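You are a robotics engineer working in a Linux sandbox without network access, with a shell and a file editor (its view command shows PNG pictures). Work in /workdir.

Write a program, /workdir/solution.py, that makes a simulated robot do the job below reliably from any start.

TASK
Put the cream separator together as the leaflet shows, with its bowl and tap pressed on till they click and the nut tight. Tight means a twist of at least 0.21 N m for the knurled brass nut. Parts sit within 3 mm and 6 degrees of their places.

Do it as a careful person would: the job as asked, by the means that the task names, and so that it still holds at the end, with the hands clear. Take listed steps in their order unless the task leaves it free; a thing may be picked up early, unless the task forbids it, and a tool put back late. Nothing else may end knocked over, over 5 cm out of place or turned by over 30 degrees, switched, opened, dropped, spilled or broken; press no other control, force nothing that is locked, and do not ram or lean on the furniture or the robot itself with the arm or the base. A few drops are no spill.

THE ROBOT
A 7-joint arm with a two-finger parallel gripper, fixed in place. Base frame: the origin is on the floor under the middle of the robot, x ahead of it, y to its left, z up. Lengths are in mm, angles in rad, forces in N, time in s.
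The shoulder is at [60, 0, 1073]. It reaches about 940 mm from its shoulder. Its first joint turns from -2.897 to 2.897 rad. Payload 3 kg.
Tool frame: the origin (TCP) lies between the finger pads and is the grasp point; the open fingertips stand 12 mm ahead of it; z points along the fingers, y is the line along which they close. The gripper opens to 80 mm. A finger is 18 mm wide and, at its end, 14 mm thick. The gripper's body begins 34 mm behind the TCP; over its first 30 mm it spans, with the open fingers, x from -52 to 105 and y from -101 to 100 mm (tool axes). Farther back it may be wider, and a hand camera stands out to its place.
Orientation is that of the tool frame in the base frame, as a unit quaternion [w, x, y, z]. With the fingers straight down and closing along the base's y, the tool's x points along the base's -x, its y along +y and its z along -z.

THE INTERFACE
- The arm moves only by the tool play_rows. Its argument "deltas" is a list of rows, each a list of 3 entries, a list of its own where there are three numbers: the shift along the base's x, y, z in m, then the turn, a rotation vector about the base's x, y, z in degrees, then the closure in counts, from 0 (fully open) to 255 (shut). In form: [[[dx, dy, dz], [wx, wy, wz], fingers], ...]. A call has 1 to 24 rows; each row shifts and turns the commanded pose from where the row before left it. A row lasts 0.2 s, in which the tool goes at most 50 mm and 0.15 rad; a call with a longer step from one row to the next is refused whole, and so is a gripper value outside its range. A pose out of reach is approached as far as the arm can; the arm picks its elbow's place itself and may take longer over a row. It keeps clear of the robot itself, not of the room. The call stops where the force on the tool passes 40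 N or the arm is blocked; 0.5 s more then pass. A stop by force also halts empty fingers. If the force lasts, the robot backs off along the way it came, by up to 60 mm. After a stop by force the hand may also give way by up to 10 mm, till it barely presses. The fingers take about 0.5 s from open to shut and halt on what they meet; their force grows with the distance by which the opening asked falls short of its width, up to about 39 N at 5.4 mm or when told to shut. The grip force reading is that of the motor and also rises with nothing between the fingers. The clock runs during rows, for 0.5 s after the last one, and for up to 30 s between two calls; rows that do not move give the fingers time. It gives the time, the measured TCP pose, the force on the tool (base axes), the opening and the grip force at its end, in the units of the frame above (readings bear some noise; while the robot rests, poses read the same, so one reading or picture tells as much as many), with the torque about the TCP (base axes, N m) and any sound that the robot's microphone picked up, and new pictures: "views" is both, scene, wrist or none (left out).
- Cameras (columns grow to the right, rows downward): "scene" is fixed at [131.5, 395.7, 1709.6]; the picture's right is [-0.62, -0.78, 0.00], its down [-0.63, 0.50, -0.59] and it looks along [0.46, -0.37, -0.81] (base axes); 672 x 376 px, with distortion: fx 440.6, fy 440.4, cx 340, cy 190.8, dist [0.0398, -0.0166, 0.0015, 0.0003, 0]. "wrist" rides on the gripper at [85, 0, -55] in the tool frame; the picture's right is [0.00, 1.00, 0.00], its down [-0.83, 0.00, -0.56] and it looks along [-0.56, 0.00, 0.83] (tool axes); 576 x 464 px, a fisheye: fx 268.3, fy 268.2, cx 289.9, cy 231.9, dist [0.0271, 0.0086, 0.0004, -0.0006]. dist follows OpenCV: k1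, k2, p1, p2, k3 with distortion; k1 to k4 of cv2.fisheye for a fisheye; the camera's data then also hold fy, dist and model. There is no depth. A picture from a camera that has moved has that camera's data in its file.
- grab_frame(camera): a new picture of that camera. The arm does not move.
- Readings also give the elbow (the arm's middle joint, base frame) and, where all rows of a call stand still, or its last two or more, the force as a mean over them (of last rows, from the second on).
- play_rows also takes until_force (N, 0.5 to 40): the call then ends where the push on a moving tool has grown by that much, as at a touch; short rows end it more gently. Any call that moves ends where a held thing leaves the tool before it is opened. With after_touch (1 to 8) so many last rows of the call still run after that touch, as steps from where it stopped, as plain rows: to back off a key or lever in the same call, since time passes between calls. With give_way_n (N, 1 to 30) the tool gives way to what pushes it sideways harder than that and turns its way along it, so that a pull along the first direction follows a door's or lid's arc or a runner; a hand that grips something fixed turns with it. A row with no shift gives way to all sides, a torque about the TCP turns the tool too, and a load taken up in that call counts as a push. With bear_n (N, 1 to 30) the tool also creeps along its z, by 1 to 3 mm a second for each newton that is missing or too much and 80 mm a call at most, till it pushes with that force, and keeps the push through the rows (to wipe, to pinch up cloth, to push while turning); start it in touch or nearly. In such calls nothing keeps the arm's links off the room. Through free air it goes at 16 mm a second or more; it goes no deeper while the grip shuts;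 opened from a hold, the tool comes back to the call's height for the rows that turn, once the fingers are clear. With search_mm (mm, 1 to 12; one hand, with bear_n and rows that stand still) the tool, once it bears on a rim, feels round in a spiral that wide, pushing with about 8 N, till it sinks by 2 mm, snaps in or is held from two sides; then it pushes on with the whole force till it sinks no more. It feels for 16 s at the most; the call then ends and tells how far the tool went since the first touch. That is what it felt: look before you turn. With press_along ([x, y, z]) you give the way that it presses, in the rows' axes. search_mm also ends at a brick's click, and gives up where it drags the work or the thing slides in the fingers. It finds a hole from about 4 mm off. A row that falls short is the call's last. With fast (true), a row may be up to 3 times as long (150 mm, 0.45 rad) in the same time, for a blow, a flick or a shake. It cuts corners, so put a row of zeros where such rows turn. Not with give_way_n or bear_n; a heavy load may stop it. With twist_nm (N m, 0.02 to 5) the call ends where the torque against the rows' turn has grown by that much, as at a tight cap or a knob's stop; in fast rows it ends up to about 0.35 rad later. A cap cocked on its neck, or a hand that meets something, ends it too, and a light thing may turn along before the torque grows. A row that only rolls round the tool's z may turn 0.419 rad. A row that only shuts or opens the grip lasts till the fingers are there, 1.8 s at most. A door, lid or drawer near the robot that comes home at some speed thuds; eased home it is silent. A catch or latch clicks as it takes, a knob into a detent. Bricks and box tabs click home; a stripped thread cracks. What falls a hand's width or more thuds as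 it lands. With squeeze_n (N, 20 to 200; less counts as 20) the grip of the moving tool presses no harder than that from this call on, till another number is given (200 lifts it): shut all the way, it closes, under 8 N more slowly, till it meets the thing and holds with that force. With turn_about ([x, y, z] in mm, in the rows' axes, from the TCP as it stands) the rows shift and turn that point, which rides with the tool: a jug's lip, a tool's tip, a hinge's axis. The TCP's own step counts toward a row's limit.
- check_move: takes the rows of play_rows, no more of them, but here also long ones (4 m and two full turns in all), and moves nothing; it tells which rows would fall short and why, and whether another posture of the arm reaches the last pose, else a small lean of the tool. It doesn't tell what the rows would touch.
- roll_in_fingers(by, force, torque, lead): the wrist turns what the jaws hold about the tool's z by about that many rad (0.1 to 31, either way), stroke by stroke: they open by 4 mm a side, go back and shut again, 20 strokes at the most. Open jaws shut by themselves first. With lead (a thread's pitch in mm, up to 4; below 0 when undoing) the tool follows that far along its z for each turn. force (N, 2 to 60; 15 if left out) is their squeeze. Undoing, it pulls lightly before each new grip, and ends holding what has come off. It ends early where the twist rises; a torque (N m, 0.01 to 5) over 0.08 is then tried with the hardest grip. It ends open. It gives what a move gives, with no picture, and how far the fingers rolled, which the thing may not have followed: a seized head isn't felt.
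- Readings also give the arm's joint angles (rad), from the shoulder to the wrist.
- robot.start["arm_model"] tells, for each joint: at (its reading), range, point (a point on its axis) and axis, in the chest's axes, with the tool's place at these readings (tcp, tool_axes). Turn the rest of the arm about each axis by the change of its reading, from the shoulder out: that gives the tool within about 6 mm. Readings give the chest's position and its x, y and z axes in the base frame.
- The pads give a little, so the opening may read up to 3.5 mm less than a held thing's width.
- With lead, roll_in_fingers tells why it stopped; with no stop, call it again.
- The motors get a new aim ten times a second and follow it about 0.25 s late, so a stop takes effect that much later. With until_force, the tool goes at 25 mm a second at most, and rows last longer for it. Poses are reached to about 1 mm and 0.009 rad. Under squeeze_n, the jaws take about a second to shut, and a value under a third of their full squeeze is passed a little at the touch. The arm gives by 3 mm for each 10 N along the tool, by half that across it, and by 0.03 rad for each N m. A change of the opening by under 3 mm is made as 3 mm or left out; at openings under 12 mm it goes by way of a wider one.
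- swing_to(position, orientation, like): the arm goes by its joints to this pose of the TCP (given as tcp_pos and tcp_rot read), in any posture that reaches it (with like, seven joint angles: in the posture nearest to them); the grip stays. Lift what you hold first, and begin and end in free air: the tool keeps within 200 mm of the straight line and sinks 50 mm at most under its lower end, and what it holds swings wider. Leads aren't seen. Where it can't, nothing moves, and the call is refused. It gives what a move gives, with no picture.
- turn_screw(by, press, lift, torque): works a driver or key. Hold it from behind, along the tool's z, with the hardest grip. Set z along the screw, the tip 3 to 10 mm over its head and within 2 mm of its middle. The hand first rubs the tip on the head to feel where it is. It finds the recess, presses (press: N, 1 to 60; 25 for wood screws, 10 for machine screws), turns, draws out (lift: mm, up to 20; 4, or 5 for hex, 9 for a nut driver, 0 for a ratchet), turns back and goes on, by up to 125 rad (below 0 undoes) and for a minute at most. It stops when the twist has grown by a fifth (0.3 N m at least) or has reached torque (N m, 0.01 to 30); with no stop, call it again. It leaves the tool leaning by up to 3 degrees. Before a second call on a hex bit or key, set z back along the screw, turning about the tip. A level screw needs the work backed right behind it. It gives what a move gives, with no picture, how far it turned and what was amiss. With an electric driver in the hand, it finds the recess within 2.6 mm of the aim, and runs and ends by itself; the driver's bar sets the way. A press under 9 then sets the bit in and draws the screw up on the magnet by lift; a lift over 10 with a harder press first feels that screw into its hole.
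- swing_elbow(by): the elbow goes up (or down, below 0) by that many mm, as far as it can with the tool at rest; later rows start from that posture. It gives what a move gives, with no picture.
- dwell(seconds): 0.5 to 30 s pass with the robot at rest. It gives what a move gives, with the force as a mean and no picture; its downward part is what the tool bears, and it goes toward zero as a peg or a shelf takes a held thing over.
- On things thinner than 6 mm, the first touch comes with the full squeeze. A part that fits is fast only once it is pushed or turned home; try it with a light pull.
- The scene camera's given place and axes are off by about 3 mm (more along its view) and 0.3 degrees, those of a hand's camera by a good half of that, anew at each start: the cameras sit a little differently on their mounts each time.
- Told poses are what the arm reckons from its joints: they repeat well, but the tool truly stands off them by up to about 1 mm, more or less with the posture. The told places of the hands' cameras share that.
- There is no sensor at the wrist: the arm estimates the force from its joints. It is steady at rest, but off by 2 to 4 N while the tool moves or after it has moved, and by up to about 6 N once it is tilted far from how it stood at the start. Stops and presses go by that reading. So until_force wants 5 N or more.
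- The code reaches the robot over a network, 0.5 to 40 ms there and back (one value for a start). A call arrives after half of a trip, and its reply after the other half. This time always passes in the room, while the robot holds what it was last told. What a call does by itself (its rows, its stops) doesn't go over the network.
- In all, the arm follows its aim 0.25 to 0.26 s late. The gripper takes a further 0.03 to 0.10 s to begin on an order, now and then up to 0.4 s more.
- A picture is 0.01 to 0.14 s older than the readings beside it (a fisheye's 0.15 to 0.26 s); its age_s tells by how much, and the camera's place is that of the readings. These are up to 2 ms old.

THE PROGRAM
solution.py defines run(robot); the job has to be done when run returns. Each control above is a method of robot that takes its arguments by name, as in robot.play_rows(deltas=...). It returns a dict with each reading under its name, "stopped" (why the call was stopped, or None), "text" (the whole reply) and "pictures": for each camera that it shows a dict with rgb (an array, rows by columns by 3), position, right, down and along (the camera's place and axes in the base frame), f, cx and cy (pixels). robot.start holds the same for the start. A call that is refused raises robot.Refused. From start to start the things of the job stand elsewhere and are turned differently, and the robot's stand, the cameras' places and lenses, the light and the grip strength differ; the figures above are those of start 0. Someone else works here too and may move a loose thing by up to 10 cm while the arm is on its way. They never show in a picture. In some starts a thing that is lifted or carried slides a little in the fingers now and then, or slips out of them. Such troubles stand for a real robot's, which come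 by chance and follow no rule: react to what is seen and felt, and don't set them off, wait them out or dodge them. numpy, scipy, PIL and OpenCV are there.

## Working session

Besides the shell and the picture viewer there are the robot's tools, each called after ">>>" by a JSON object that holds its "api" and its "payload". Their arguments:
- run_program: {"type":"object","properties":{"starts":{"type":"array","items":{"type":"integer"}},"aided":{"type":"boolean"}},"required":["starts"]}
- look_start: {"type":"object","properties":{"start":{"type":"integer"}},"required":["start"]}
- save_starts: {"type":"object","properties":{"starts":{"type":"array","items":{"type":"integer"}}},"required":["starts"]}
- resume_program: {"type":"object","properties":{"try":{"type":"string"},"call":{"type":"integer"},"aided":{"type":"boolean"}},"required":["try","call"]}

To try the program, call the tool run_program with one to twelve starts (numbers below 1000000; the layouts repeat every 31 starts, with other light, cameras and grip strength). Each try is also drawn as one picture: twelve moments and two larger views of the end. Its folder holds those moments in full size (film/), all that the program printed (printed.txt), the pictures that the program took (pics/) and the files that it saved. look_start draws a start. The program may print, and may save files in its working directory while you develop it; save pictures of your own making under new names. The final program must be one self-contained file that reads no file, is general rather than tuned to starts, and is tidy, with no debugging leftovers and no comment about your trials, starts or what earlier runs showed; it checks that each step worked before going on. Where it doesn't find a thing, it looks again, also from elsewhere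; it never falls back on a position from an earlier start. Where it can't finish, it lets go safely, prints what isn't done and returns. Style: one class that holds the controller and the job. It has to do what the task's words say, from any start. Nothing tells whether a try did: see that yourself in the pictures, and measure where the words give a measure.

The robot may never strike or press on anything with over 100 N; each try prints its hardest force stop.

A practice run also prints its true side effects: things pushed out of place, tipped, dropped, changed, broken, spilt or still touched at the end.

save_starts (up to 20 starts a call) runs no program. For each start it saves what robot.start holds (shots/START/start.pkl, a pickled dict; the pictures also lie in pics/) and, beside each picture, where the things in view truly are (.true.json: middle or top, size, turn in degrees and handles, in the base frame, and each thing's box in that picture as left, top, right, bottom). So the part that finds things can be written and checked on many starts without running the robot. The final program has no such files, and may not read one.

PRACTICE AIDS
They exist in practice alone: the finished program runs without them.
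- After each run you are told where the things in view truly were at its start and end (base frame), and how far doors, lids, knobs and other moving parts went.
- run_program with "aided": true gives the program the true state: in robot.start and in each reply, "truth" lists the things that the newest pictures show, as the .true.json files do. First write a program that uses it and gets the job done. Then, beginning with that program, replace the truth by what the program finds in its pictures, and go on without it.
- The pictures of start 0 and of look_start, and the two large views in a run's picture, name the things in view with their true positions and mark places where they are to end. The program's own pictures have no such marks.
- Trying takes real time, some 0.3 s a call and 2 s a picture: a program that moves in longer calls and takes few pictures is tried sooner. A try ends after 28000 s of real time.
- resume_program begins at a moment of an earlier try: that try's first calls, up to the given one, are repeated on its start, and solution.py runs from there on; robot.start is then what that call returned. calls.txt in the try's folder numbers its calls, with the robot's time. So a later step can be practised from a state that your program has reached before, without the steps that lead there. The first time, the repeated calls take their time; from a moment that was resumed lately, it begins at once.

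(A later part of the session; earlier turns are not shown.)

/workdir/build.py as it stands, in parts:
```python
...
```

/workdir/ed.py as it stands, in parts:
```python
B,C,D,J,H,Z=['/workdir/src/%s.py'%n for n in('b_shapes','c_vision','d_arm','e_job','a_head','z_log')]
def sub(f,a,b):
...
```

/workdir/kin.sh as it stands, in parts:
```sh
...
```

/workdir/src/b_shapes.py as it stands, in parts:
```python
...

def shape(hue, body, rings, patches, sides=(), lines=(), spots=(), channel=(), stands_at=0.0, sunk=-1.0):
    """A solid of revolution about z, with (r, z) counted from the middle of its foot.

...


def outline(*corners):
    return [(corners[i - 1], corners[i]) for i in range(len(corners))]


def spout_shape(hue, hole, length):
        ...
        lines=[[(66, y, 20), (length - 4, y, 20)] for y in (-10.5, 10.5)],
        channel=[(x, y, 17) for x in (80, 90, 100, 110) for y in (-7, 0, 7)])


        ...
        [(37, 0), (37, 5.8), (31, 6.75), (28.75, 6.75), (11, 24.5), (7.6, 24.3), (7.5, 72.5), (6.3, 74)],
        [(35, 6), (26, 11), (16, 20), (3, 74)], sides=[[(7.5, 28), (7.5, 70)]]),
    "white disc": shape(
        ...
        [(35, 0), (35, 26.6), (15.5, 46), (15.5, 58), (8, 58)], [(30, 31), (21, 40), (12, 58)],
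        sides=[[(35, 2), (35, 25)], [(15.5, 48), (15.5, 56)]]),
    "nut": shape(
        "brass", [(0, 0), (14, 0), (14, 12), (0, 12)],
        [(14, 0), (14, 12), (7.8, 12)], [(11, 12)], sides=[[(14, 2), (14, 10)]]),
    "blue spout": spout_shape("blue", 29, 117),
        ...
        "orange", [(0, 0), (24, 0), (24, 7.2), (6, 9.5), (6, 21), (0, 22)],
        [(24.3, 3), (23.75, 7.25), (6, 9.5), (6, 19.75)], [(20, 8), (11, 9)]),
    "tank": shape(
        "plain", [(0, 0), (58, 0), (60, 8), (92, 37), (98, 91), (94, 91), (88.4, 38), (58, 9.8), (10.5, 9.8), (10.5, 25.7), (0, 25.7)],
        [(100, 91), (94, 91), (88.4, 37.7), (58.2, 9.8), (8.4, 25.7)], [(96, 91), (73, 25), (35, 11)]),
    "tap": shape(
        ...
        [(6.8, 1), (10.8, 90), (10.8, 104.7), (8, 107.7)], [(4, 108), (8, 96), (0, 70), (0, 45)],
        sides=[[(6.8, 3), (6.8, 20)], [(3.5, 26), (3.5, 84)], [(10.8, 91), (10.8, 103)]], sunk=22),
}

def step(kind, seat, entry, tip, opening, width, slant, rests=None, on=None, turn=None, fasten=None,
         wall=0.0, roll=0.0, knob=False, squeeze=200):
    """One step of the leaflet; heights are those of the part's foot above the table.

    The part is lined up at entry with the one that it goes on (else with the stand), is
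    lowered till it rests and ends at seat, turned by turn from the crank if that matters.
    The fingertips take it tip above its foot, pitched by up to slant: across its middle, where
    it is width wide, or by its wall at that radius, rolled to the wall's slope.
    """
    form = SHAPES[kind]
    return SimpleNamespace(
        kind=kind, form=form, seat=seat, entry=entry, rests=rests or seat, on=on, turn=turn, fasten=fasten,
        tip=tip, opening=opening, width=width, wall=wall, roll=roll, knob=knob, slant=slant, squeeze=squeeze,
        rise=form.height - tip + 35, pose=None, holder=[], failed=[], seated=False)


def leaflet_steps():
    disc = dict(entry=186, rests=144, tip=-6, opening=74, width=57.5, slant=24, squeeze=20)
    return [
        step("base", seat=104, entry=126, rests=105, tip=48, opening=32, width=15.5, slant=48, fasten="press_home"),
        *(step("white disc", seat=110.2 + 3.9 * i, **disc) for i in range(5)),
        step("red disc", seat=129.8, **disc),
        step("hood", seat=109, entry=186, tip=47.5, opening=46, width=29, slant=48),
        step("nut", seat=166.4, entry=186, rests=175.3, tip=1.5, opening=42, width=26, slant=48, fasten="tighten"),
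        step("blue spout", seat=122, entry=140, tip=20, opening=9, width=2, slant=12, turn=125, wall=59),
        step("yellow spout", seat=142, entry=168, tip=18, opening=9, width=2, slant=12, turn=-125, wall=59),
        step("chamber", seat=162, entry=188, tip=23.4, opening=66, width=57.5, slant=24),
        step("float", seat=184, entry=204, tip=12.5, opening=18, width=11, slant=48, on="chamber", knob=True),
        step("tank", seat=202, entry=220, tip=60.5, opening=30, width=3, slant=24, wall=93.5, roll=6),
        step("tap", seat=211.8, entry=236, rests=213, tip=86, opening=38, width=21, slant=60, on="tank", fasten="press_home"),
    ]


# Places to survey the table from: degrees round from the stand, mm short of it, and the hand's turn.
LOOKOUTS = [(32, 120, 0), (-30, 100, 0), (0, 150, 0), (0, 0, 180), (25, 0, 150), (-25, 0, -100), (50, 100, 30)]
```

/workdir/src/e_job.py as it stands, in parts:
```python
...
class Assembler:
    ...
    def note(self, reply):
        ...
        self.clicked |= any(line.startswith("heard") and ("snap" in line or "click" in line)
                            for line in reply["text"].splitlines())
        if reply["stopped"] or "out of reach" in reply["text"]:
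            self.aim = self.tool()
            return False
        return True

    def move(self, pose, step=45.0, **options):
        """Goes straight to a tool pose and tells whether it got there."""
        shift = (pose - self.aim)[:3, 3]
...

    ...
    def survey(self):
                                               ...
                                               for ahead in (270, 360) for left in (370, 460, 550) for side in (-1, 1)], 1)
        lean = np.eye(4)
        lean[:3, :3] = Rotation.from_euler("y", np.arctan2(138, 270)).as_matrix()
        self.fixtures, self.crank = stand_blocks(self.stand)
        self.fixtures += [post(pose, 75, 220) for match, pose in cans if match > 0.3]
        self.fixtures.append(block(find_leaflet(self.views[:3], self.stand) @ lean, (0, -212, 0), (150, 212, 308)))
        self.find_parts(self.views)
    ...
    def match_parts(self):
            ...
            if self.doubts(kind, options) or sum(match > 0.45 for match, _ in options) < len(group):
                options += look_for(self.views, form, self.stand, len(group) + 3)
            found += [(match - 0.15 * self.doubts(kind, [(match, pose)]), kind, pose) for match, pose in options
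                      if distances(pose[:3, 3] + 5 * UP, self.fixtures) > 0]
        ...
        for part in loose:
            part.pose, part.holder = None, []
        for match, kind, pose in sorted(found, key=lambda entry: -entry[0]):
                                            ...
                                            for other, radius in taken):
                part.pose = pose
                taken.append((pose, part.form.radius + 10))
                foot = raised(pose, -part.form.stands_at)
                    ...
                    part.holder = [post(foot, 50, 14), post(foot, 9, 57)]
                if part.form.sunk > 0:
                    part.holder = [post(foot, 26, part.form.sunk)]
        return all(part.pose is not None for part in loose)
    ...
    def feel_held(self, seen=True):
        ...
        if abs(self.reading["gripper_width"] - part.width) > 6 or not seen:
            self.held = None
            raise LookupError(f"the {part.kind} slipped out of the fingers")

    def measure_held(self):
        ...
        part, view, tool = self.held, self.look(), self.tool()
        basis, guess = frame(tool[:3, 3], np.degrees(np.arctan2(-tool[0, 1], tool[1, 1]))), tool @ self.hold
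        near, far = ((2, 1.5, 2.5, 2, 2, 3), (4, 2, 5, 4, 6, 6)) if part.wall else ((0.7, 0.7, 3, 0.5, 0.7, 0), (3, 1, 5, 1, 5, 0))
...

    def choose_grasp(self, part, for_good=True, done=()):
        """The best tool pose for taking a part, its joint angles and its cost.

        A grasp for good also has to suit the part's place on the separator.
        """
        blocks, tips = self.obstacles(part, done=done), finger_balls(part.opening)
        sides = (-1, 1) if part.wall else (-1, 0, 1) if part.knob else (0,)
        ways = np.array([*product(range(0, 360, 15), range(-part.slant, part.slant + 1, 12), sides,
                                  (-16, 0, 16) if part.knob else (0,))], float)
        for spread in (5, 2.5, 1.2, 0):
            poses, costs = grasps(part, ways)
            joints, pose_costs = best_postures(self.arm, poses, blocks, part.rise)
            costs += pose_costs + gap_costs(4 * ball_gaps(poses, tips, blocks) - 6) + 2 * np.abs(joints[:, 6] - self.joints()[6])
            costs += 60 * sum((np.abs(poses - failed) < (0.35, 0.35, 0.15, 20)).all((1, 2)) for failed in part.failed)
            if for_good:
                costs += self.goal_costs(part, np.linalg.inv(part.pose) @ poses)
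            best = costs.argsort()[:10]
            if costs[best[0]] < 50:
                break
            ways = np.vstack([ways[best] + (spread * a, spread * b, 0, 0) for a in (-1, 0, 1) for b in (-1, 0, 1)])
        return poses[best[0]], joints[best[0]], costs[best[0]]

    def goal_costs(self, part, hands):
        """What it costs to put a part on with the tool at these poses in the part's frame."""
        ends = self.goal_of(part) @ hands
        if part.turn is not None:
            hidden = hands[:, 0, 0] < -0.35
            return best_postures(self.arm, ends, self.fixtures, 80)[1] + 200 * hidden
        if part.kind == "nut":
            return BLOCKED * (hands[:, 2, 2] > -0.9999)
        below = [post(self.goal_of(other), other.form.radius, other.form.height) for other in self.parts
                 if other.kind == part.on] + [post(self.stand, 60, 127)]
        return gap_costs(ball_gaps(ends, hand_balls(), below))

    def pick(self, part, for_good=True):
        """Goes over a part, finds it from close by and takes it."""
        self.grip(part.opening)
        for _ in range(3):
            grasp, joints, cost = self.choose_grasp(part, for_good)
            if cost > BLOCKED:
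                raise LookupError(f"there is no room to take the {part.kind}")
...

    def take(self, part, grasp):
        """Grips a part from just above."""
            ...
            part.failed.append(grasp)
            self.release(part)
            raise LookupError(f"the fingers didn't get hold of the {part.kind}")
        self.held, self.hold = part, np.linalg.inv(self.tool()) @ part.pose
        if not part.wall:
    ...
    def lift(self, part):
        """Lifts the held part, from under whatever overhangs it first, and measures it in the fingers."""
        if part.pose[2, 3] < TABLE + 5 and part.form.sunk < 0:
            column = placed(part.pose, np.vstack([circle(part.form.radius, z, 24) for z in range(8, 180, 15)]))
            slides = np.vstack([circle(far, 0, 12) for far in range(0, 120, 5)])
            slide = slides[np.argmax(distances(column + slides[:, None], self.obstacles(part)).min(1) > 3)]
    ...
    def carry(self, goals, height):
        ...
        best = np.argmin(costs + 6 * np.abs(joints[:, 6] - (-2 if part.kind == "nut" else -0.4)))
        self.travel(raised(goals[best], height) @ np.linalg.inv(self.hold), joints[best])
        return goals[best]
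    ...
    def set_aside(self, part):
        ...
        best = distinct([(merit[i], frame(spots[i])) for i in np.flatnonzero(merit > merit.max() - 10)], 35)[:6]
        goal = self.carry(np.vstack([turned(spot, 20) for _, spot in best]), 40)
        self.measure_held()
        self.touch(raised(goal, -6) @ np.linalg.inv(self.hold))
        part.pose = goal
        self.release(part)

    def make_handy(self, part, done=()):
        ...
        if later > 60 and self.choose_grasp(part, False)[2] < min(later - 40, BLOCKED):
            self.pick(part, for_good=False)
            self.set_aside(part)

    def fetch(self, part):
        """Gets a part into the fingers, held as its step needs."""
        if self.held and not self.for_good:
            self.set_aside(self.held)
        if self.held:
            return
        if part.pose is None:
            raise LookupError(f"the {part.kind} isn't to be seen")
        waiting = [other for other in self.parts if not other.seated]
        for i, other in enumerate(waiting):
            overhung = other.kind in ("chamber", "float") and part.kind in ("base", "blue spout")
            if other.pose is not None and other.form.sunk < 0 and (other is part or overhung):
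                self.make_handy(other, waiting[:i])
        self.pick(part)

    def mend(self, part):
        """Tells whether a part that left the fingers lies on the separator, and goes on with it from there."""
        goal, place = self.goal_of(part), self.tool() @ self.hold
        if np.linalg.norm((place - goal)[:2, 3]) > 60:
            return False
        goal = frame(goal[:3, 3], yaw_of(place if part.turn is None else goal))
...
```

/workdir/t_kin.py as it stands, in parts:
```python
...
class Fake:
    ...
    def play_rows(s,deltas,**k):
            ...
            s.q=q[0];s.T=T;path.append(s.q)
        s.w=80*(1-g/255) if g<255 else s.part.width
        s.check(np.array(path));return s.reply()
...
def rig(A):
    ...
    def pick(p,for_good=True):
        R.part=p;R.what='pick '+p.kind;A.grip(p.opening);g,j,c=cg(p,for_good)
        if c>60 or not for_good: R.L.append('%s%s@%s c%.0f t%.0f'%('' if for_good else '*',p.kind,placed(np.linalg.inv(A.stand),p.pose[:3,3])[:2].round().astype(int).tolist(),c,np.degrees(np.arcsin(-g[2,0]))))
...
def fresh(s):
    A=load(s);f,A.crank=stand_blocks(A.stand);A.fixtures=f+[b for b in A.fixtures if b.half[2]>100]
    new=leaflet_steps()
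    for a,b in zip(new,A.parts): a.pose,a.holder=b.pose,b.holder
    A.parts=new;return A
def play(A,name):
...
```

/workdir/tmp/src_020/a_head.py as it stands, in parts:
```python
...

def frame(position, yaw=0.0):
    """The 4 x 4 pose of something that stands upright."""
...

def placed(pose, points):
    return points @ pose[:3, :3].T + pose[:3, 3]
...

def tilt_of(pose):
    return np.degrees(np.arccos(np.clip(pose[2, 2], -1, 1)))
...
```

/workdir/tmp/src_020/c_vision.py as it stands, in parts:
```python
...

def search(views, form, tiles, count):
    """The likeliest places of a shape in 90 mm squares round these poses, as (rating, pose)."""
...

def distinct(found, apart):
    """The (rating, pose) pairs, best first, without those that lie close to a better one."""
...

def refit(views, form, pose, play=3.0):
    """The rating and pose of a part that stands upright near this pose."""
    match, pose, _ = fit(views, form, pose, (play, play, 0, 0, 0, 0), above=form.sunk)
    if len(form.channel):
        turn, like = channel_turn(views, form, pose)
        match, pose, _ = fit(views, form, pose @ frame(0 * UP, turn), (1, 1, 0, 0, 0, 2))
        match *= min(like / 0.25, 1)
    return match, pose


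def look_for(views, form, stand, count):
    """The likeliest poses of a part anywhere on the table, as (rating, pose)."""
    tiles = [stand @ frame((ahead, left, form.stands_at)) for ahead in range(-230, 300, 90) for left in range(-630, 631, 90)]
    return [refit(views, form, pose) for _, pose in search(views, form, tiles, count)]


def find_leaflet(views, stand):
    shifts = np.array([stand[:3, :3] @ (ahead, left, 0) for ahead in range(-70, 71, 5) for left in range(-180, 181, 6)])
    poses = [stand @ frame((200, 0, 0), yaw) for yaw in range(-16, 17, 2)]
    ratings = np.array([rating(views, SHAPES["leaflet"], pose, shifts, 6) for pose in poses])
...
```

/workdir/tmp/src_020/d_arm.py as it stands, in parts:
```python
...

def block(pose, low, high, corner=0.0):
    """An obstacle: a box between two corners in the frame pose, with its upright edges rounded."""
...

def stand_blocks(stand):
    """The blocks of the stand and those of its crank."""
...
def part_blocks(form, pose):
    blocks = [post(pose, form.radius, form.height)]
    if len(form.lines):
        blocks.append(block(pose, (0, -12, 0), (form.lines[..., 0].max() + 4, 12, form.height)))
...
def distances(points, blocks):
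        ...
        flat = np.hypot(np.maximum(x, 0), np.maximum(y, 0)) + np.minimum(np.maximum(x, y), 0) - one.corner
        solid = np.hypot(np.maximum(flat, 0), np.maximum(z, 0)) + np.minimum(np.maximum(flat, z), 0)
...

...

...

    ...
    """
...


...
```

```bash
cd /workdir && cp -r src tmp/src_021 && cat > /tmp/e2.py <<'EOF'
import sys,re;sys.path.insert(0,'/workdir')
from ed import *
between(H,'def frame(','def placed(','''def frame(position, yaw=0.0, tilt=0.0):
    """The 4 x 4 pose of something whose top leans toward the heading yaw by tilt."""
    pose = np.eye(4)
    pose[:3, :3] = Rotation.from_euler("yz", [tilt, yaw], degrees=True).as_matrix()
    pose[:3, 3] = position
    return pose


''')
sub(H,'''def tilt_of(pose):''','''def across_of(pose):
    """The heading that lies square to a pose's y axis."""
    return np.degrees(np.arctan2(-pose[0, 1], pose[1, 1]))


def tilt_of(pose):''')
# shapes
between(B,'def shape(','def outline(','''def shape(hue, body, rings, patches, sides=(), lines=(), spots=(), channel=(), stands_at=0.0, sunk=-1.0, rests=(), rim=0):
    """A solid of revolution about z, with (r, z) counted from the middle of its foot.

    body is its section, rings are the circles that show as edges, patches the circles
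    that show its hue and sides the stretches of the section that give an outline.
    lines and spots are the straight edges and coloured points of what isn't round,
    and channel the coloured points of a spout's channel, which runs along x.
    A part waits stands_at above the table, hidden in a holder up to sunk. Fallen over, it lies
    at one of the tilts in rests. The upper half of a bowl is a bare rim of that thickness.
    """
    section = np.zeros((640, 320), np.uint8)
    if body:
        cv2.fillPoly(section, [np.round(2 * np.array(body)).astype(np.int32)], 1)
    radius, height = np.max([(0, 0), *body], 0)
    return SimpleNamespace(
        hue=hue, body=body, section=section, rings=rings, sides=sides, lines=np.array(lines, float),
        spots=np.vstack([circle(r, z, 6) for r, z in patches] + list(spots)),
        channel=np.array(channel, float).reshape(-1, 3), stands_at=stands_at, sunk=sunk, rests=rests, rim=rim,
        radius=radius, height=height, reach=max(radius, height / 2, *(x for x, _, _ in channel)) + 8)


def middle_of(form, pose):
    return placed(pose, form.height / 2 * UP)


def resting(form, yaw, tilt, spin=0.0):
    """The pose of a shape that touches the plane z = 0 with its middle over the origin."""
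    pose, (r, z) = frame(0 * UP, yaw, tilt) @ frame(0 * UP, spin), np.transpose(form.body)
    pose[:2, 3] = -middle_of(form, pose)[:2]
    pose[2, 3] = (r * np.hypot(*pose[2, :2]) - z * pose[2, 2]).max()
    return pose


def settled(form, pose, overturned=False):
    """The resting pose on the table that is nearest to this one, or to its reverse."""
    axis = -pose[:3, 2] if overturned else pose[:3, 2]
    options = [frame((*middle_of(form, pose)[:2], TABLE)) @ resting(form, across_of(pose), side * tilt)
               for tilt in (0, *form.rests) for side in (1, -1)]
    return max(options, key=lambda option: option[:3, 2] @ axis)


''')
sub(B,'''for y in (-7, 0, 7)])''','''for y in (-7, 0, 7)], rests=[180])''')
sub(B,'''sides=[[(7.5, 28), (7.5, 70)]]),''','''sides=[[(7.5, 28), (7.5, 70)]], rests=[114]),''')
sub(B,'''[(15.5, 48), (15.5, 56)]]),''','''[(15.5, 48), (15.5, 56)]], rests=[90, 122, 180]),''')
sub(B,'''sides=[[(14, 2), (14, 10)]]),''','''sides=[[(14, 2), (14, 10)]], rests=[90, 180]),''')
sub(B,'''[(20, 8), (11, 9)]),''','''[(20, 8), (11, 9)], rests=[142]),''')
sub(B,'''(73, 25), (35, 11)]),''','''(73, 25), (35, 11)], rim=10),''')
sub(B,'''sunk=22),''','''sunk=22, rests=[87]),''')
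between(B,'def step(','# Places to survey','''def step(kind, seat, entry, tip, opening, width, slant, rests=None, on=None, turn=None, fasten=None,
         wall=0.0, roll=0.0, knob=False, squeeze=200, fallen=(0, 0, 0)):
    """One step of the leaflet; heights are those of the part's foot above the table.

    The part is lined up at entry with the one that it goes on (else with the stand), is
    lowered till it rests and ends at seat, turned by turn from the crank if that matters.
    The fingertips take it tip above its foot, pitched by up to slant: across its middle, where
    it is width wide, or by its wall at that radius, rolled to the wall's slope.
    fallen gives the x, z and width of the spot by which it is taken once it has fallen over.
    """
    form, (x, z, girth) = SHAPES[kind], fallen
    grips = (SimpleNamespace(spot=None, opening=opening, width=width, wall=wall, knob=knob, slant=slant, rise=form.height - tip + 35),
             SimpleNamespace(spot=(x, 0, z), opening=min(girth + 18, 80), width=girth, wall=0, knob=False, slant=54, rise=60))
    return SimpleNamespace(
        kind=kind, form=form, seat=seat, entry=entry, rests=rests or seat, on=on, turn=turn, fasten=fasten, tip=tip,
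        roll=roll, squeeze=squeeze, grips=grips, grip=grips[0], pose=None, holder=[], failed=[], dropped=False, seated=False)


def locate(part, pose):
    """Notes where a loose part is, and with that how it is gripped."""
    part.pose, part.grip = pose, part.grips[int(tilt_of(pose) > 45)]


def leaflet_steps():
    disc = dict(entry=186, rests=144, tip=-6, opening=74, width=57.5, slant=24, squeeze=20)
    spout = dict(opening=9, width=2, slant=12, wall=59, fallen=(92, 17, 22))
    return [
        step("base", seat=104, entry=126, rests=105, tip=48, opening=32, width=15.5, slant=48, fasten="press_home",
             fallen=(0, 48, 15.5)),
        *(step("white disc", seat=110.2 + 3.9 * i, **disc) for i in range(5)),
        step("red disc", seat=129.8, **disc),
        step("hood", seat=109, entry=186, tip=47.5, opening=46, width=29, slant=48, fallen=(0, 13, 69)),
        step("nut", seat=166.4, entry=186, rests=175.3, tip=1.5, opening=42, width=26, slant=48, fasten="tighten",
             fallen=(0, 6, 26)),
        step("blue spout", seat=122, entry=140, tip=20, turn=125, **spout),
        step("yellow spout", seat=142, entry=168, tip=18, turn=-125, **spout),
        step("chamber", seat=162, entry=188, tip=23.4, opening=66, width=57.5, slant=24),
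        step("float", seat=184, entry=204, tip=12.5, opening=18, width=11, slant=48, on="chamber", knob=True, fallen=(0, 4, 47)),
        step("tank", seat=202, entry=220, tip=60.5, opening=30, width=3, slant=24, wall=93.5, roll=6),
        step("tap", seat=211.8, entry=236, rests=213, tip=86, opening=38, width=21, slant=60, on="tank", fasten="press_home",
             fallen=(0, 98, 21)),
    ]


''')
# vision
between(C,'def search(','def distinct(','''def search(views, form, tiles, count, attitudes=(np.eye(4),)):
    """The likeliest places of a shape in 90 mm squares round these poses, as (rating, pose)."""
    cells, within = (np.stack(np.meshgrid(steps, steps, [0]), -1).reshape(-1, 3)
                     for steps in (np.arange(-40.5, 45, 9), np.array([-3.0, 0, 3])))
    found = []
    for tile, attitude in product(tiles, attitudes):
        pose = tile @ attitude
        hues = np.sort([hue_match(view, form, pose, cells @ tile[:3, :3].T) for view in views], 0)[-2:].mean(0)
        shifts = (cells[hues > 0.3][:, None] + within).reshape(-1, 3) @ tile[:3, :3].T
        if len(shifts):
            ratings = rating(views, form, pose, shifts, 8, hidden_up_to(form, pose))
            for _ in range(2):
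                shift = shifts[ratings.argmax()]
                found.append((ratings.max(), frame(shift) @ pose))
                ratings[np.linalg.norm(shifts - shift, axis=1) < 25] = 0
    return distinct(sorted(found, key=lambda entry: -entry[0])[:200], 20)[:count]


def hidden_up_to(form, pose):
    return form.sunk if tilt_of(pose) < 45 else -1


''')
between(C,'def refit(','def find_leaflet(','''def refit(views, form, pose, play=3.0):
    """The rating and pose of a part that rests near this pose."""
    spread = (play, play, 0, 0, 0, 1.5 * play * (abs(pose[2, 2]) < 0.9))
    match, pose, _ = fit(views, form, pose, spread, frame(middle_of(form, pose)), hidden_up_to(form, pose))
    if len(form.channel):
        turn, like = channel_turn(views, form, pose)
        match, pose, _ = fit(views, form, pose @ frame(0 * UP, turn), (1, 1, 0, 0, 0, 2))
        match *= min(like / 0.25, 1)
    return match, pose


def look_for(views, form, stand, count, tilt=0):
    """The likeliest poses of a part at that tilt anywhere on the table, as (rating, pose)."""
    tiles = [stand @ frame((ahead, left, form.stands_at)) for ahead in range(-230, 300, 90) for left in range(-630, 631, 90)]
    attitudes = [resting(form, yaw, tilt) for yaw in range(0, 360, int(600 / form.height) if tilt % 180 else 360)]
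    return [refit(views, form, pose) for _, pose in search(views, form, tiles, count, attitudes)]


''')
# arm
between(D,'def block(','def stand_blocks(','''def block(pose, low, high, corner=0.0, wall=np.inf):
    """An obstacle: a box between two corners in the frame pose, with its upright edges rounded and walls that thick."""
    low, high = np.array(low, float), np.array(high, float)
    return SimpleNamespace(inverse=np.linalg.inv(pose @ frame((low + high) / 2)), half=(high - low) / 2, corner=corner, wall=wall)


def post(pose, radius, height, wall=np.inf):
    return block(pose, (-radius, -radius, 0), (radius, radius, height), radius, wall)


TABLETOP = post(np.eye(4), 2000, TABLE)


''')
sub(D,'''    blocks = [post(pose, form.radius, form.height)]
''','''    if form.rim:
        return [post(pose, form.radius, form.height / 2), post(pose, form.radius, form.height, form.rim)]
    blocks = [post(pose, form.radius, form.height)]
''')
sub(D,'''        solid = np.hypot(''','''        flat = np.maximum(flat, -flat - one.wall)
        solid = np.hypot(''')
sub(D,'blocks = blocks + [block(frame(0 * UP), (-2000, -2000, 0), (2000, 2000, TABLE))]','blocks = blocks + [TABLETOP]')
sub(D,'ball_gaps(forward(arm, path)[0], tips, blocks))','ball_gaps(forward(arm, path)[0], tips, blocks + [TABLETOP]))')
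between(D,'def grasps(','def squared(','''def grasps(part, ways):
    """The tool poses that take an upright part, and how awkward they are, for rows of yaw, pitch, side and lean.

    The side (-1, 0 or 1) is that of the wall; a small knob can be taken off the pads' middle to that side.
    """
    grip, (yaws, pitches, sides, leans) = part.grip, ways.T
    outs, slants = heading(yaws - 90 * sides), np.radians(np.abs(pitches))
    places = (part.pose[:3, 3] + grip.wall * outs + 6 * grip.knob * sides[:, None] * heading(yaws)
              - 0.15 * leans[:, None] * heading(yaws + 90)
              + (part.tip + 12 * np.cos(slants) + 10 * np.sin(slants) + (0.22 if grip.knob else -0.1) * np.abs(leans))[:, None] * UP)
    poses = np.array([tool_pose(*row) for row in zip(places, yaws, pitches, sides * part.roll + leans)])
    costs = (np.abs(pitches) + 30 * (pitches != 0) * (grip.slant < 36) + BLOCKED * (np.abs(pitches) > grip.slant)
             + 30 * grip.knob * np.abs(sides) + 12 * np.abs(leans))
    if part.kind == "tank":
        costs += 50 * (outs @ part.pose[:3, 3] > 0)
    if part.turn is not None:
        costs += BLOCKED * (outs @ part.pose[:3, 0] > 0.87)
    return poses, costs


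def fallen_grasps(part, ways):
    """The same for a part that has fallen over; the yaws count from the way it lies."""
    yaws, pitches, slants = ways[:, 0], ways[:, 1], np.radians(np.abs(ways[:, 1]))
    x, y, z = placed(part.pose, np.array(part.grip.spot))
    heights = np.maximum(z, TABLE + 1.5 + 12 * np.cos(slants) + 10 * np.sin(slants))
    poses = np.array([tool_pose((x, y, height), across_of(part.pose) + yaw, pitch) for height, yaw, pitch in zip(heights, yaws, pitches)])
    any_way = tilt_of(part.pose) > 170 and part.turn is None
    return poses, BLOCKED * ((not any_way) * np.abs(np.sin(np.radians(yaws))) ** 2 * 5 + (np.abs(pitches) > part.grip.slant))


def landing(form, hold):
    """How a held part is best stood on the table with the hand clear, and how far (degrees) it is tipped then.

    A part that can't stand by itself is laid down.
    """
    tilts, spin = np.arange(-180, 180, 3), 90 - np.degrees(np.arctan2(hold[1, 1], hold[1, 0]))
    poses = np.array([resting(form, 0, tilt, spin) for tilt in tilts])
    tools = raised(poses @ np.linalg.inv(hold), TABLE)
    clear = (ball_gaps(tools, hand_balls(), [TABLETOP]) > 6) & (tools[:, 2, 3] > TABLE + 4) & (tools[:, 2, 2] < -0.4)
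    misses = np.abs(np.abs(tilts) - (form.rests[0] if form.sunk > 0 else 0)) + BLOCKED * ~clear
    return poses[misses.argmin()], misses.min()


''')
# job
s=open(J).read()
s=re.sub(r'part\.(opening|width|wall|rise|slant|knob)\b',r'part.grip.\1',s);open(J,'w').write(s)
sub(J,'''                            for line in reply["text"].splitlines())
''','''                            for line in reply["text"].splitlines())
        if reply["stopped"] or "out of reach" in reply["text"]:
            self.aim = self.tool()
            if self.held and "left the tool" in reply["text"]:
                self.feel_held(False)
            return False
        return True
@@''')
between(J,'@@','    def move(','\n')
sub(J,'''        lean = np.eye(4)
        lean[:3, :3] = Rotation.from_euler("y", np.arctan2(138, 270)).as_matrix()
''','')
sub(J,'self.stand) @ lean, (0, -212','self.stand) @ frame(0 * UP, 0, 27), (0, -212')
sub(J,'''                options += look_for(self.views, form, self.stand, len(group) + 3)
''','''                for tilt in (0, *form.rests) if group[0].dropped else (0,):
                    options += look_for(self.views, form, self.stand, len(group) + 3, tilt)
''')
sub(J,'part.pose, part.holder = None, []','part.pose = None')
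sub(J,'''                part.pose = pose
                taken''','''                locate(part, pose)
                taken''')
sub(J,'''                if part.form.sunk > 0:
                    part.holder''','''                if hidden_up_to(part.form, pose) > 0:
                    part.holder''')
sub(J,'''            self.held = None
            raise LookupError(f"the {part.kind} slipped''','''            self.held, part.dropped = None, True
            raise LookupError(f"the {part.kind} slipped''')
sub(J,'frame(tool[:3, 3], np.degrees(np.arctan2(-tool[0, 1], tool[1, 1])))','frame(tool[:3, 3], across_of(tool))')
between(J,'    def choose_grasp(','    def take(','''    def choose_grasp(self, part, for_good=True, done=()):
        """The best tool pose for taking a part, its joint angles and its cost.

        A grasp for good also has to suit the part's place on the separator;
        any other is to stand the part up as far as it can.
        """
        grip = part.grip
        blocks, tips = self.obstacles(part, done=done), finger_balls(grip.opening)
        sides = (-1, 1) if grip.wall else (-1, 0, 1) if grip.knob else (0,)
        leans = (-1, 0, 1) if grip.knob or (grip.wall and not for_good) else (0,)
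        ways = np.array([*product(range(0, 360, 15), range(-(grip.slant // 12), grip.slant // 12 + 1), sides, leans)]) * (1.0, 12, 1, 16)
        for spread in (5, 2.5, 1.2, 0):
            poses, costs = (fallen_grasps if grip.spot else grasps)(part, ways)
            joints, pose_costs = best_postures(self.arm, poses, blocks, grip.rise)
            costs += pose_costs + gap_costs(4 * ball_gaps(poses, tips, blocks) - 6) + 2 * np.abs(joints[:, 6] - self.joints()[6])
            costs += 60 * sum((np.abs(poses - failed) < (0.35, 0.35, 0.15, 20)).all((1, 2)) for failed in part.failed)
            if for_good:
                costs += self.goal_costs(part, np.linalg.inv(part.pose) @ poses)
            elif grip.spot:
                free = costs < BLOCKED
                costs[free] += [5 * landing(part.form, hold)[1] for hold in np.linalg.inv(poses[free]) @ part.pose]
            best = costs.argsort()[:10]
            if costs[best[0]] < 50:
                break
            ways = np.vstack([ways[best] + spread * np.array((a, b, 0, c)) for a, b, c in product((-1, 0, 1), (-1, 0, 1), leans)])
        return poses[best[0]], joints[best[0]], costs[best[0]]

    def goal_costs(self, part, hands):
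        """What it costs to put a part on with the tool at these poses in the part's frame."""
        ends = self.goal_of(part) @ hands
        if part.grip.spot and part.form.sunk < 0:
            return BLOCKED
        if part.turn is not None:
            hidden = hands[:, 0, 0] < -0.35
            return best_postures(self.arm, ends, self.fixtures, 80)[1] + 200 * hidden
        if part.kind == "nut":
            return BLOCKED * (hands[:, 2, 2] > -0.9999)
        below = [one for other in self.parts if other.kind == part.on for one in part_blocks(other.form, self.goal_of(other))]
        return (gap_costs(ball_gaps(ends, hand_balls(), below + [post(self.stand, 60, 127)]))
                + 10 * np.maximum(np.degrees(np.arccos(-ends[:, 2, 2].clip(-1, 1))) - 62, 0))

    def pick(self, part, for_good=True):
        """Goes over a part, finds it from close by and takes it, unless it turns out to lie the other way up."""
        self.grip(part.grip.opening)
        for _ in range(3):
            grasp, joints, cost = self.choose_grasp(part, for_good)
            if cost > BLOCKED:
                raise LookupError(f"there is no room to take the {part.kind}")
            self.travel(raised(grasp, part.grip.rise), joints)
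            before, view = part.pose, self.look()
            match, pose = refit([view], part.form, before, 5)
            if part.dropped and 180 in part.form.rests:
                other_match, other = refit([view], part.form, settled(part.form, pose, overturned=True), 5)
                if other_match > max(match + 0.03, 0.5):
                    return locate(part, other)
            if match < 0.4:
                self.doubted.append((part.kind, before[:3, 3]))
                raise LookupError(f"the {part.kind} isn't where it was")
            part.pose, grasp = pose, pose @ np.linalg.inv(before) @ grasp
            if np.linalg.norm((grasp - self.aim)[:2, 3]) < (8 if cost < 50 else 2):
                break
        self.for_good = for_good
        self.take(part, grasp)
        self.lift(part)

''')
sub(J,'''        if not part.grip.wall:
            self.hold = squared''','''        if not part.roll:
            self.hold = squared''')
between(J,'        if part.pose[2, 3] < TABLE + 5 and','            slides =','''        if part.grip.spot or (part.pose[2, 3] < TABLE + 5 and not part.holder):
            skin = placed(part.pose, np.vstack([circle(r, z, 24) for r, z in part.form.body]))
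            column = np.vstack([skin + height * UP for height in range(8, 160, 15)])
''')
sub(J,'''        self.travel(raised(goals[best], height) @''','''        if costs[best] > 2 * BLOCKED:
            self.for_good = False
            raise LookupError(f"the arm can't put the {part.kind} down as it is held")
        self.travel(raised(goals[best], height) @''')
sub(J,'''        goal = self.carry(np.vstack([turned(spot, 20) for _, spot in best]), 40)''','''        goal = self.carry(np.vstack([turned(spot, 20) for _, spot in best]) @ landing(part.form, self.hold)[0], 40)''')
sub(J,'''        part.pose = goal
        self.release(part)
''','''        self.release(part)
        locate(part, settled(part.form, goal) if tilt_of(goal) > 1 else goal)
''')
sub(J,'''            self.pick(part, for_good=False)
            self.set_aside(part)
''','''            self.pick(part, for_good=False)
            if self.held:
                self.set_aside(part)
''')
between(J,'    def fetch(','    def mend(','''    def fetch(self, part):
        """Gets a part into the fingers, held as its step needs."""
        if self.held and not self.for_good:
            self.set_aside(self.held)
        waiting = [other for other in self.parts if not other.seated]
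        for _ in range(5):
            if self.held:
                return
            if part.pose is None:
                raise LookupError(f"the {part.kind} isn't to be seen")
            for i, other in enumerate(waiting):
                overhung = other.kind in ("chamber", "float") and part.kind in ("base", "blue spout")
                if other.pose is not None and hidden_up_to(other.form, other.pose) < 0 and (other is part or overhung):
                    self.make_handy(other, waiting[:i])
            if self.choose_grasp(part)[2] < BLOCKED:
                self.pick(part)
        if not self.held:
            raise LookupError(f"there is no room to take the {part.kind}")

''')
EOF
python3 /tmp/e2.py && python3 build.py && sed -i 's/s.part.width/s.part.grip.width/; s/A.grip(p.opening)/A.grip(p.grip.opening)/; s/f+\[b for b in A.fixtures if b.half\[2\]>100\]/f+[SimpleNamespace(**{**vars(b),"wall":np.inf}) for b in A.fixtures if b.half[2]>100]/; s/a.pose,a.holder=b.pose,b.holder/a.pose,a.holder=b.pose,[SimpleNamespace(**{**vars(h),"wall":np.inf}) for h in b.holder]/; s/^    A.parts=new;return A/    A.wall=[SimpleNamespace(**{**vars(h),"wall":np.inf}) for h in A.wall];A.parts=new;return A/' t_kin.py && timeout 550 bash kin.sh 20 15 23 27 2>&1 | tail -12 | cut -c1-250; cat t_sv.py | head -30
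```

```text
1432 lines
15 73s arm 0 carry nut | tips 5 pick yellow spout | room 0.05 carry blue spout | motion 59 | *nut@[-36, 95] c69 t24 ->[80, 220] 
20 97s arm -7 pick float | tips 5 pick yellow spout | room 0.05 pick float | motion 51 | *float@[149, 31] c278 t-3 ->[-200, -220] base@[169, 335] c82 t39 *nut@[153, 182] c34 t-24 ->[-20, 240] 
23 84s arm 0 pick float | tips 5 pick yellow spout | room 0.13 pick float | motion 53 | *float@[128, -69] c56 t-13 ->[-160, -320] 
27 68s arm 4 pick white disc | tips 5 pick yellow spout | room 0.29 pick white disc | motion 51 |  
from vf import *
NM={'white cone disc':'white disc','red top disc':'red disc','separator bowl hood':'hood','blue skim milk spout':'blue spout','yellow cream spout':'yellow spout','white float chamber':'chamber','orange float':'float','separator milk tank':'tank','separator bowl base':'base','knurled brass nut':'nut','black milk tap':'tap'}
def offline(s,run=None):
    run=run or [r for r in ('018_start%d'%s,'017_start%d'%s,'014_start%d'%s) if os.path.exists('runs/'+r)][0]
    V,F=load_run(run);ns=sorted(V);A=Assembler(SimpleNamespace(start=lib0.start(s%31)));it=iter(ns)
    def lf(*a):
        v=getview(run,V,next(it));v.wide=True;v.wood=A.wood;return v
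    A.look_from=lf;A.survey();return A,len(ns)-len(list(it))
def load(s):
    A=Assembler(SimpleNamespace(start=lib0.start(s%31)));vars(A).update(pickle.load(open('tmp/sv_%d.pkl'%s,'rb')))
    for p in A.parts: p.form=SHAPES[p.kind]
    return A
if __name__=='__main__':
  for s in map(int,sys.argv[1:]):
    t0=time.time();A,n=offline(s);line=''
    pickle.dump({k:v for k,v in vars(A).items() if k not in('robot','reading','look_from')},open('tmp/sv_%d.pkl'%s,'wb'))
    worst=0
    for t in lib0.truth(s):
        if t['name'] not in NM: continue
        k=NM[t['name']];c=np.array(t['centre'][:2]);ps=[p.pose for p in A.parts if p.kind==k and p.pose is not None]
        if 'spout' in k:
            e=np.linalg.norm(placed(ps[0],np.array([28.5 if 'blue' in k else 35,0,0]))[:2]-c);line+=' %s %.0f/%.2f'%(k[:4],(yaw_of(ps[0])-t['yaw'])%180-90,refit(A.views,SHAPES[k],ps[0])[0])
        else: e=min(np.linalg.norm(p[:2,3]-c) for p in ps) if ps else 999
        if e>5: line+=' !!%s %.0f'%(k,e)
        worst=max(worst,e)
    print(s,'views',n,'stand',A.stand[:2,3].round(),round(yaw_of(A.stand)),'worst %.1f'%worst,line,'%.0fs'%(time.time()-t0),flush=True)
```

```bash
cd /workdir && cat > t_fall.py <<'EOF'
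from t_kin import *
def trial(s,kind,tilt,seed):
    A=fresh(s);rnd=np.random.default_rng(seed)
    for p in A.parts:
        if p.kind==kind: break
        p.pose=A.goal_of(p);p.seated=True
    for _ in range(200):
        pose=frame((*(p.pose[:2,3]+rnd.normal(0,55,2)),TABLE))@resting(p.form,rnd.uniform(0,360),tilt)
        pts=placed(pose,np.vstack([circle(r,z,12) for r,z in p.form.body]+[p.form.channel]));l=placed(np.linalg.inv(A.stand),pose[:3,3])
        if distances(pts,A.obstacles(p)).min()>1 and l[0]>-230: break
    locate(p,pose);p.dropped=True
    t0=time.time();R=rig(A);G['refit']=lambda v,f,q,play=3:(1 if q is p.pose else 0.45,q);out=io.StringIO();R.part=p
    ld=G['landing'];ca=A.carry
    def carry(goals,h):
        g=ca(goals,h);R.L.append('put t%.0f hand%.0f'%(tilt_of(g),180-tilt_of(g@np.linalg.inv(A.hold))));return g
    A.carry=carry;A.take_stock=lambda p:1/0
    with contextlib.redirect_stdout(out):
        try: A.install(p)
        except (RuntimeError,ZeroDivisionError) as e: R.L.append('FAILED')
    print(s,kind,tilt,'%.0fs'%(time.time()-t0),'arm %.0f | tips %.0f | room %.2f |'%(R.worst[0],R.tip[0],R.room[0]),' '.join(R.L[:14]),out.getvalue().split('\n')[0],flush=True)
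if __name__=='__main__':
    for a in sys.argv[1:]:
        s,kind,tilt=a.split(':');trial(int(s)%31,kind.replace('_',' '),int(tilt),int(s))
EOF
F=t_fall.py timeout 570 bash kin.sh {0,1,2,3,4,5,6,7,8,9}:tap:87 {0,1,2,3}:nut:180 {0,1,2,3}:base:114 {4,5}:hood:122 {4,5}:hood:180 {6,7}:float:142 {8,9}:blue_spout:180
```

```text
0 base 114 25s arm 2 | tips 8 | room 0.41 | *base@[21, 233] c263 t0 put t48 hand66 ->[20, 240] put t0 hand0 
0 nut 180 34s arm -6 | tips 20 | room 0.49 | *nut@[64, 380] c549 t26 put t105 hand48 ->[-104, 464] *nut@[-104, 464] c163 t19 put t27 hand44 ->[-100, 460] put t0 hand0 
0 tap 87 15s arm -6 | tips 39 | room 0.18 | *tap@[9, 438] c23 t24 put t87 hand24 ->[-181, -245] put t0 hand62 
1 base 114 30s arm -1 | tips 10 | room 0.26 | *base@[-93, 517] c139 t24 put t24 hand66 ->[0, 460] put t0 hand0 
1 nut 180 6s arm 99 | tips 99 | room 9.00 | FAILED Trying again, as there is no room to take the nut.
1 tap 87 13s arm -6 | tips 38 | room 0.26 | put t0 hand62 
2 base 114 22s arm 5 | tips 7 | room 0.46 | *base@[203, 289] c289 t-6 put t54 hand66 ->[100, 260] put t0 hand0 
2 nut 180 34s arm -5 | tips 20 | room 0.47 | *nut@[-33, 102] c563 t26 put t105 hand48 ->[102, 306] *nut@[102, 306] c126 t-48 put t18 hand24 ->[100, 340] put t0 hand0 
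2 tap 87 25s arm -6 | tips 41 | room 0.31 | *tap@[32, 498] c168 t-48 put t87 hand48 ->[144, 271] put t0 hand62 
3 base 114 26s arm -5 | tips 8 | room 0.46 | *base@[145, -105] c136 t-45 put t21 hand48 ->[80, 400] put t0 hand0 
3 nut 180 39s arm -5 | tips 20 | room 0.30 | *nut@[55, 328] c554 t-48 put t105 hand27 ->[66, 440] *nut@[66, 440] c133 t-48 put t18 hand24 ->[60, 440] put t0 hand0 
3 tap 87 13s arm -6 | tips 36 | room 0.48 | *tap@[193, 220] c43 t-7 put t87 hand7 ->[-198, -202] put t0 hand62 
4 hood 122 17s arm -6 | tips 20 | room 0.50 | *hood@[49, 245] c168 t33 put t30 hand58 ->[40, 460] put t0 hand0 
4 hood 180 43s arm -29 | tips -4 | room 0.26 | *hood@[64, 225] c403 t36 put t78 hand66 ->[35, 431] *hood@[35, 431] c197 t-20 put t36 hand34 ->[40, 460] put t0 hand0 
4 tap 87 10s arm -6 | tips 41 | room 0.34 | put t0 hand62 
5 hood 122 32s arm -6 | tips 20 | room 0.14 | *hood@[126, -84] c376 t-18 put t69 hand35 ->[-208, -288] *hood@[-208, -288] c72 t-49 put t12 hand29 ->[-120, -220] put t0 hand0 
5 hood 180 34s arm -6 | tips 13 | room 0.30 | *hood@[86, -63] c403 t36 put t78 hand66 ->[-172, -266] *hood@[-172, -266] c71 t32 put t9 hand49 ->[-200, -260] put t0 hand0 
5 tap 87 18s arm -6 | tips 42 | room 0.29 | *tap@[142, 255] c9 t-24 put t87 hand24 ->[-68, -206] put t0 hand62 
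6 float 142 40s arm -6 | tips 20 | room 0.47 | *float@[136, 235] c338 t25 put t63 hand54 ->[40, 240] put t0 hand0 
6 tap 87 5s arm 99 | tips 99 | room 9.00 | FAILED Trying again, as there is no room to take the tap.
7 float 142 32s arm -5 | tips 20 | room 0.29 | *float@[76, -101] c616 t-44 put t69 hand30 ->[-120, -220] put t0 hand0 
7 tap 87 24s arm -6 | tips 37 | room 0.47 | *tap@[23, 365] c49 t0 put t87 hand0 ->[-26, -245] put t0 hand62 
8 blue spout 180 23s arm 0 | tips 22 | room 0.49 | *blue spout@[-184, -140] c376 t-46 put t69 hand65 ->[60, 220] put t0 hand0 
8 tap 87 18s arm 99 | tips 99 | room 9.00 | FAILED Trying again, as there is no room to take the tap.
9 blue spout 180 26s arm -1 | tips 22 | room 0.38 | *blue spout@[-174, -142] c411 t-48 put t66 hand66 ->[-180, -160] put t0 hand0 
9 tap 87 8s arm -6 | tips 39 | room 0.15 | put t0 hand62 
```

```bash
cd /workdir && cat > t_fd.py <<'EOF'
from t_fall import *
import t_fall
cg=Assembler.choose_grasp
def cg2(self,part,for_good=True,done=()):
    r=cg(self,part,for_good,done)
    if part.grip.spot: print('  cg',part.kind,for_good,round(r[2]),'at',placed(np.linalg.inv(self.stand),middle_of(part.form,part.pose)).round(),'yaw',round(across_of(part.pose)-yaw_of(self.stand)),'gap',distances(placed(part.pose,np.array(part.grip.spot,float)),self.obstacles(part)).round(),file=sys.stderr)
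    return r
Assembler.choose_grasp=cg2
ck=Fake.check
def ck2(s,path):
    w=s.worst[0];ck(s,path)
    if s.worst[0]<min(w,-8): print('  worst',s.worst,path[0].round(2),path[-1].round(2),forward(s.A.arm,path[[0,-1]])[0][:,:3,3].round(),file=sys.stderr)
Fake.check=ck2
for a in sys.argv[1:]:
    s,kind,tilt=a.split(':');trial(int(s)%31,kind.replace('_',' '),int(tilt),int(s))
EOF
python3 t_fd.py 1:nut:180 6:tap:87 8:tap:87 4:hood:180 2>&1 | uniq | cut -c1-250
```

```text
  cg nut True 2415 at [230. 347.   6.] yaw 7 gap 81.0
  cg nut False 1415 at [230. 347.   6.] yaw 7 gap 81.0
  cg nut True 2415 at [230. 347.   6.] yaw 7 gap 81.0
  cg nut False 1415 at [230. 347.   6.] yaw 7 gap 81.0
  cg nut True 2415 at [230. 347.   6.] yaw 7 gap 81.0
  cg nut False 1415 at [230. 347.   6.] yaw 7 gap 81.0
  cg nut True 2415 at [230. 347.   6.] yaw 7 gap 81.0
  cg nut False 1415 at [230. 347.   6.] yaw 7 gap 81.0
  cg nut True 2415 at [230. 347.   6.] yaw 7 gap 81.0
  cg nut False 1415 at [230. 347.   6.] yaw 7 gap 81.0
  cg nut True 2415 at [230. 347.   6.] yaw 7 gap 81.0
1 nut 180 6s arm 99 | tips 99 | room 9.00 | FAILED Trying again, as there is no room to take the nut.
  cg tap True 7859 at [102. 518.  10.] yaw 133 gap 30.0
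  cg tap False 5762 at [102. 518.  10.] yaw 133 gap 30.0
  cg tap True 7859 at [102. 518.  10.] yaw 133 gap 30.0
  cg tap False 5762 at [102. 518.  10.] yaw 133 gap 30.0
  cg tap True 7859 at [102. 518.  10.] yaw 133 gap 30.0
  cg tap False 5762 at [102. 518.  10.] yaw 133 gap 30.0
  cg tap True 7859 at [102. 518.  10.] yaw 133 gap 30.0
  cg tap False 5762 at [102. 518.  10.] yaw 133 gap 30.0
  cg tap True 7859 at [102. 518.  10.] yaw 133 gap 30.0
  cg tap False 5762 at [102. 518.  10.] yaw 133 gap 30.0
  cg tap True 7859 at [102. 518.  10.] yaw 133 gap 30.0
6 tap 87 4s arm 99 | tips 99 | room 9.00 | FAILED Trying again, as there is no room to take the tap.
  cg tap True 2287 at [-69. 342.  10.] yaw 96 gap 15.0
  cg tap False 1938 at [-69. 342.  10.] yaw 96 gap 15.0
  cg tap True 2287 at [-69. 342.  10.] yaw 96 gap 15.0
  cg tap False 1938 at [-69. 342.  10.] yaw 96 gap 15.0
  cg tap True 2287 at [-69. 342.  10.] yaw 96 gap 15.0
  cg tap False 1938 at [-69. 342.  10.] yaw 96 gap 15.0
  cg tap True 2287 at [-69. 342.  10.] yaw 96 gap 15.0
  cg tap False 1938 at [-69. 342.  10.] yaw 96 gap 15.0
  cg tap True 2287 at [-69. 342.  10.] yaw 96 gap 15.0
  cg tap False 1938 at [-69. 342.  10.] yaw 96 gap 15.0
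  cg tap True 2287 at [-69. 342.  10.] yaw 96 gap 15.0
8 tap 87 17s arm 99 | tips 99 | room 9.00 | FAILED Trying again, as there is no room to take the tap.
  cg hood True 1002 at [ 64. 225.  29.] yaw -53 gap 62.0
  cg hood False 403 at [ 64. 225.  29.] yaw -53 gap 62.0
  worst (np.float64(-16.385064670176426), 'carry hood') [ 0.96  0.74 -0.    1.86  1.71  0.99  0.6 ] [0.96 0.85 0.   1.79 1.74 1.   0.55] [[335. 609. 817.]
 [335. 609. 771.]]
  worst (np.float64(-16.385064670763185), 'carry hood') [0.96 0.85 0.   1.79 1.74 1.   0.55] [0.96 0.85 0.   1.79 1.74 1.   0.55] [[335. 609. 771.]
 [335. 609. 771.]]
  cg hood True 1003 at [ 40. 460.  35.] yaw 80 gap 73.0
  cg hood False 197 at [ 40. 460.  35.] yaw 80 gap 73.0
  worst (np.float64(-29.224237119075497), 'pick hood/t') [ 0.98  0.56 -0.01  1.93  1.65  0.98  0.72] [0.73 0.81 0.55 1.69 0.26 1.28 0.13] [[335. 609. 895.]
 [169. 567. 837.]]
  worst (np.float64(-29.276105311628044), 'pick hood/t') [0.73 0.81 0.55 1.69 0.26 1.28 0.13] [ 0.48  1.07  1.12  1.44 -1.14  1.57 -0.45] [[169. 567. 837.]
 [336. 609. 895.]]
4 hood 180 28s arm -29 | tips -4 | room 0.26 | *hood@[64, 225] c403 t36 put t78 hand66 ->[35, 431] *hood@[35, 431] c197 t-20 put t36 hand34 ->[40, 460] put t0 hand0 
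```

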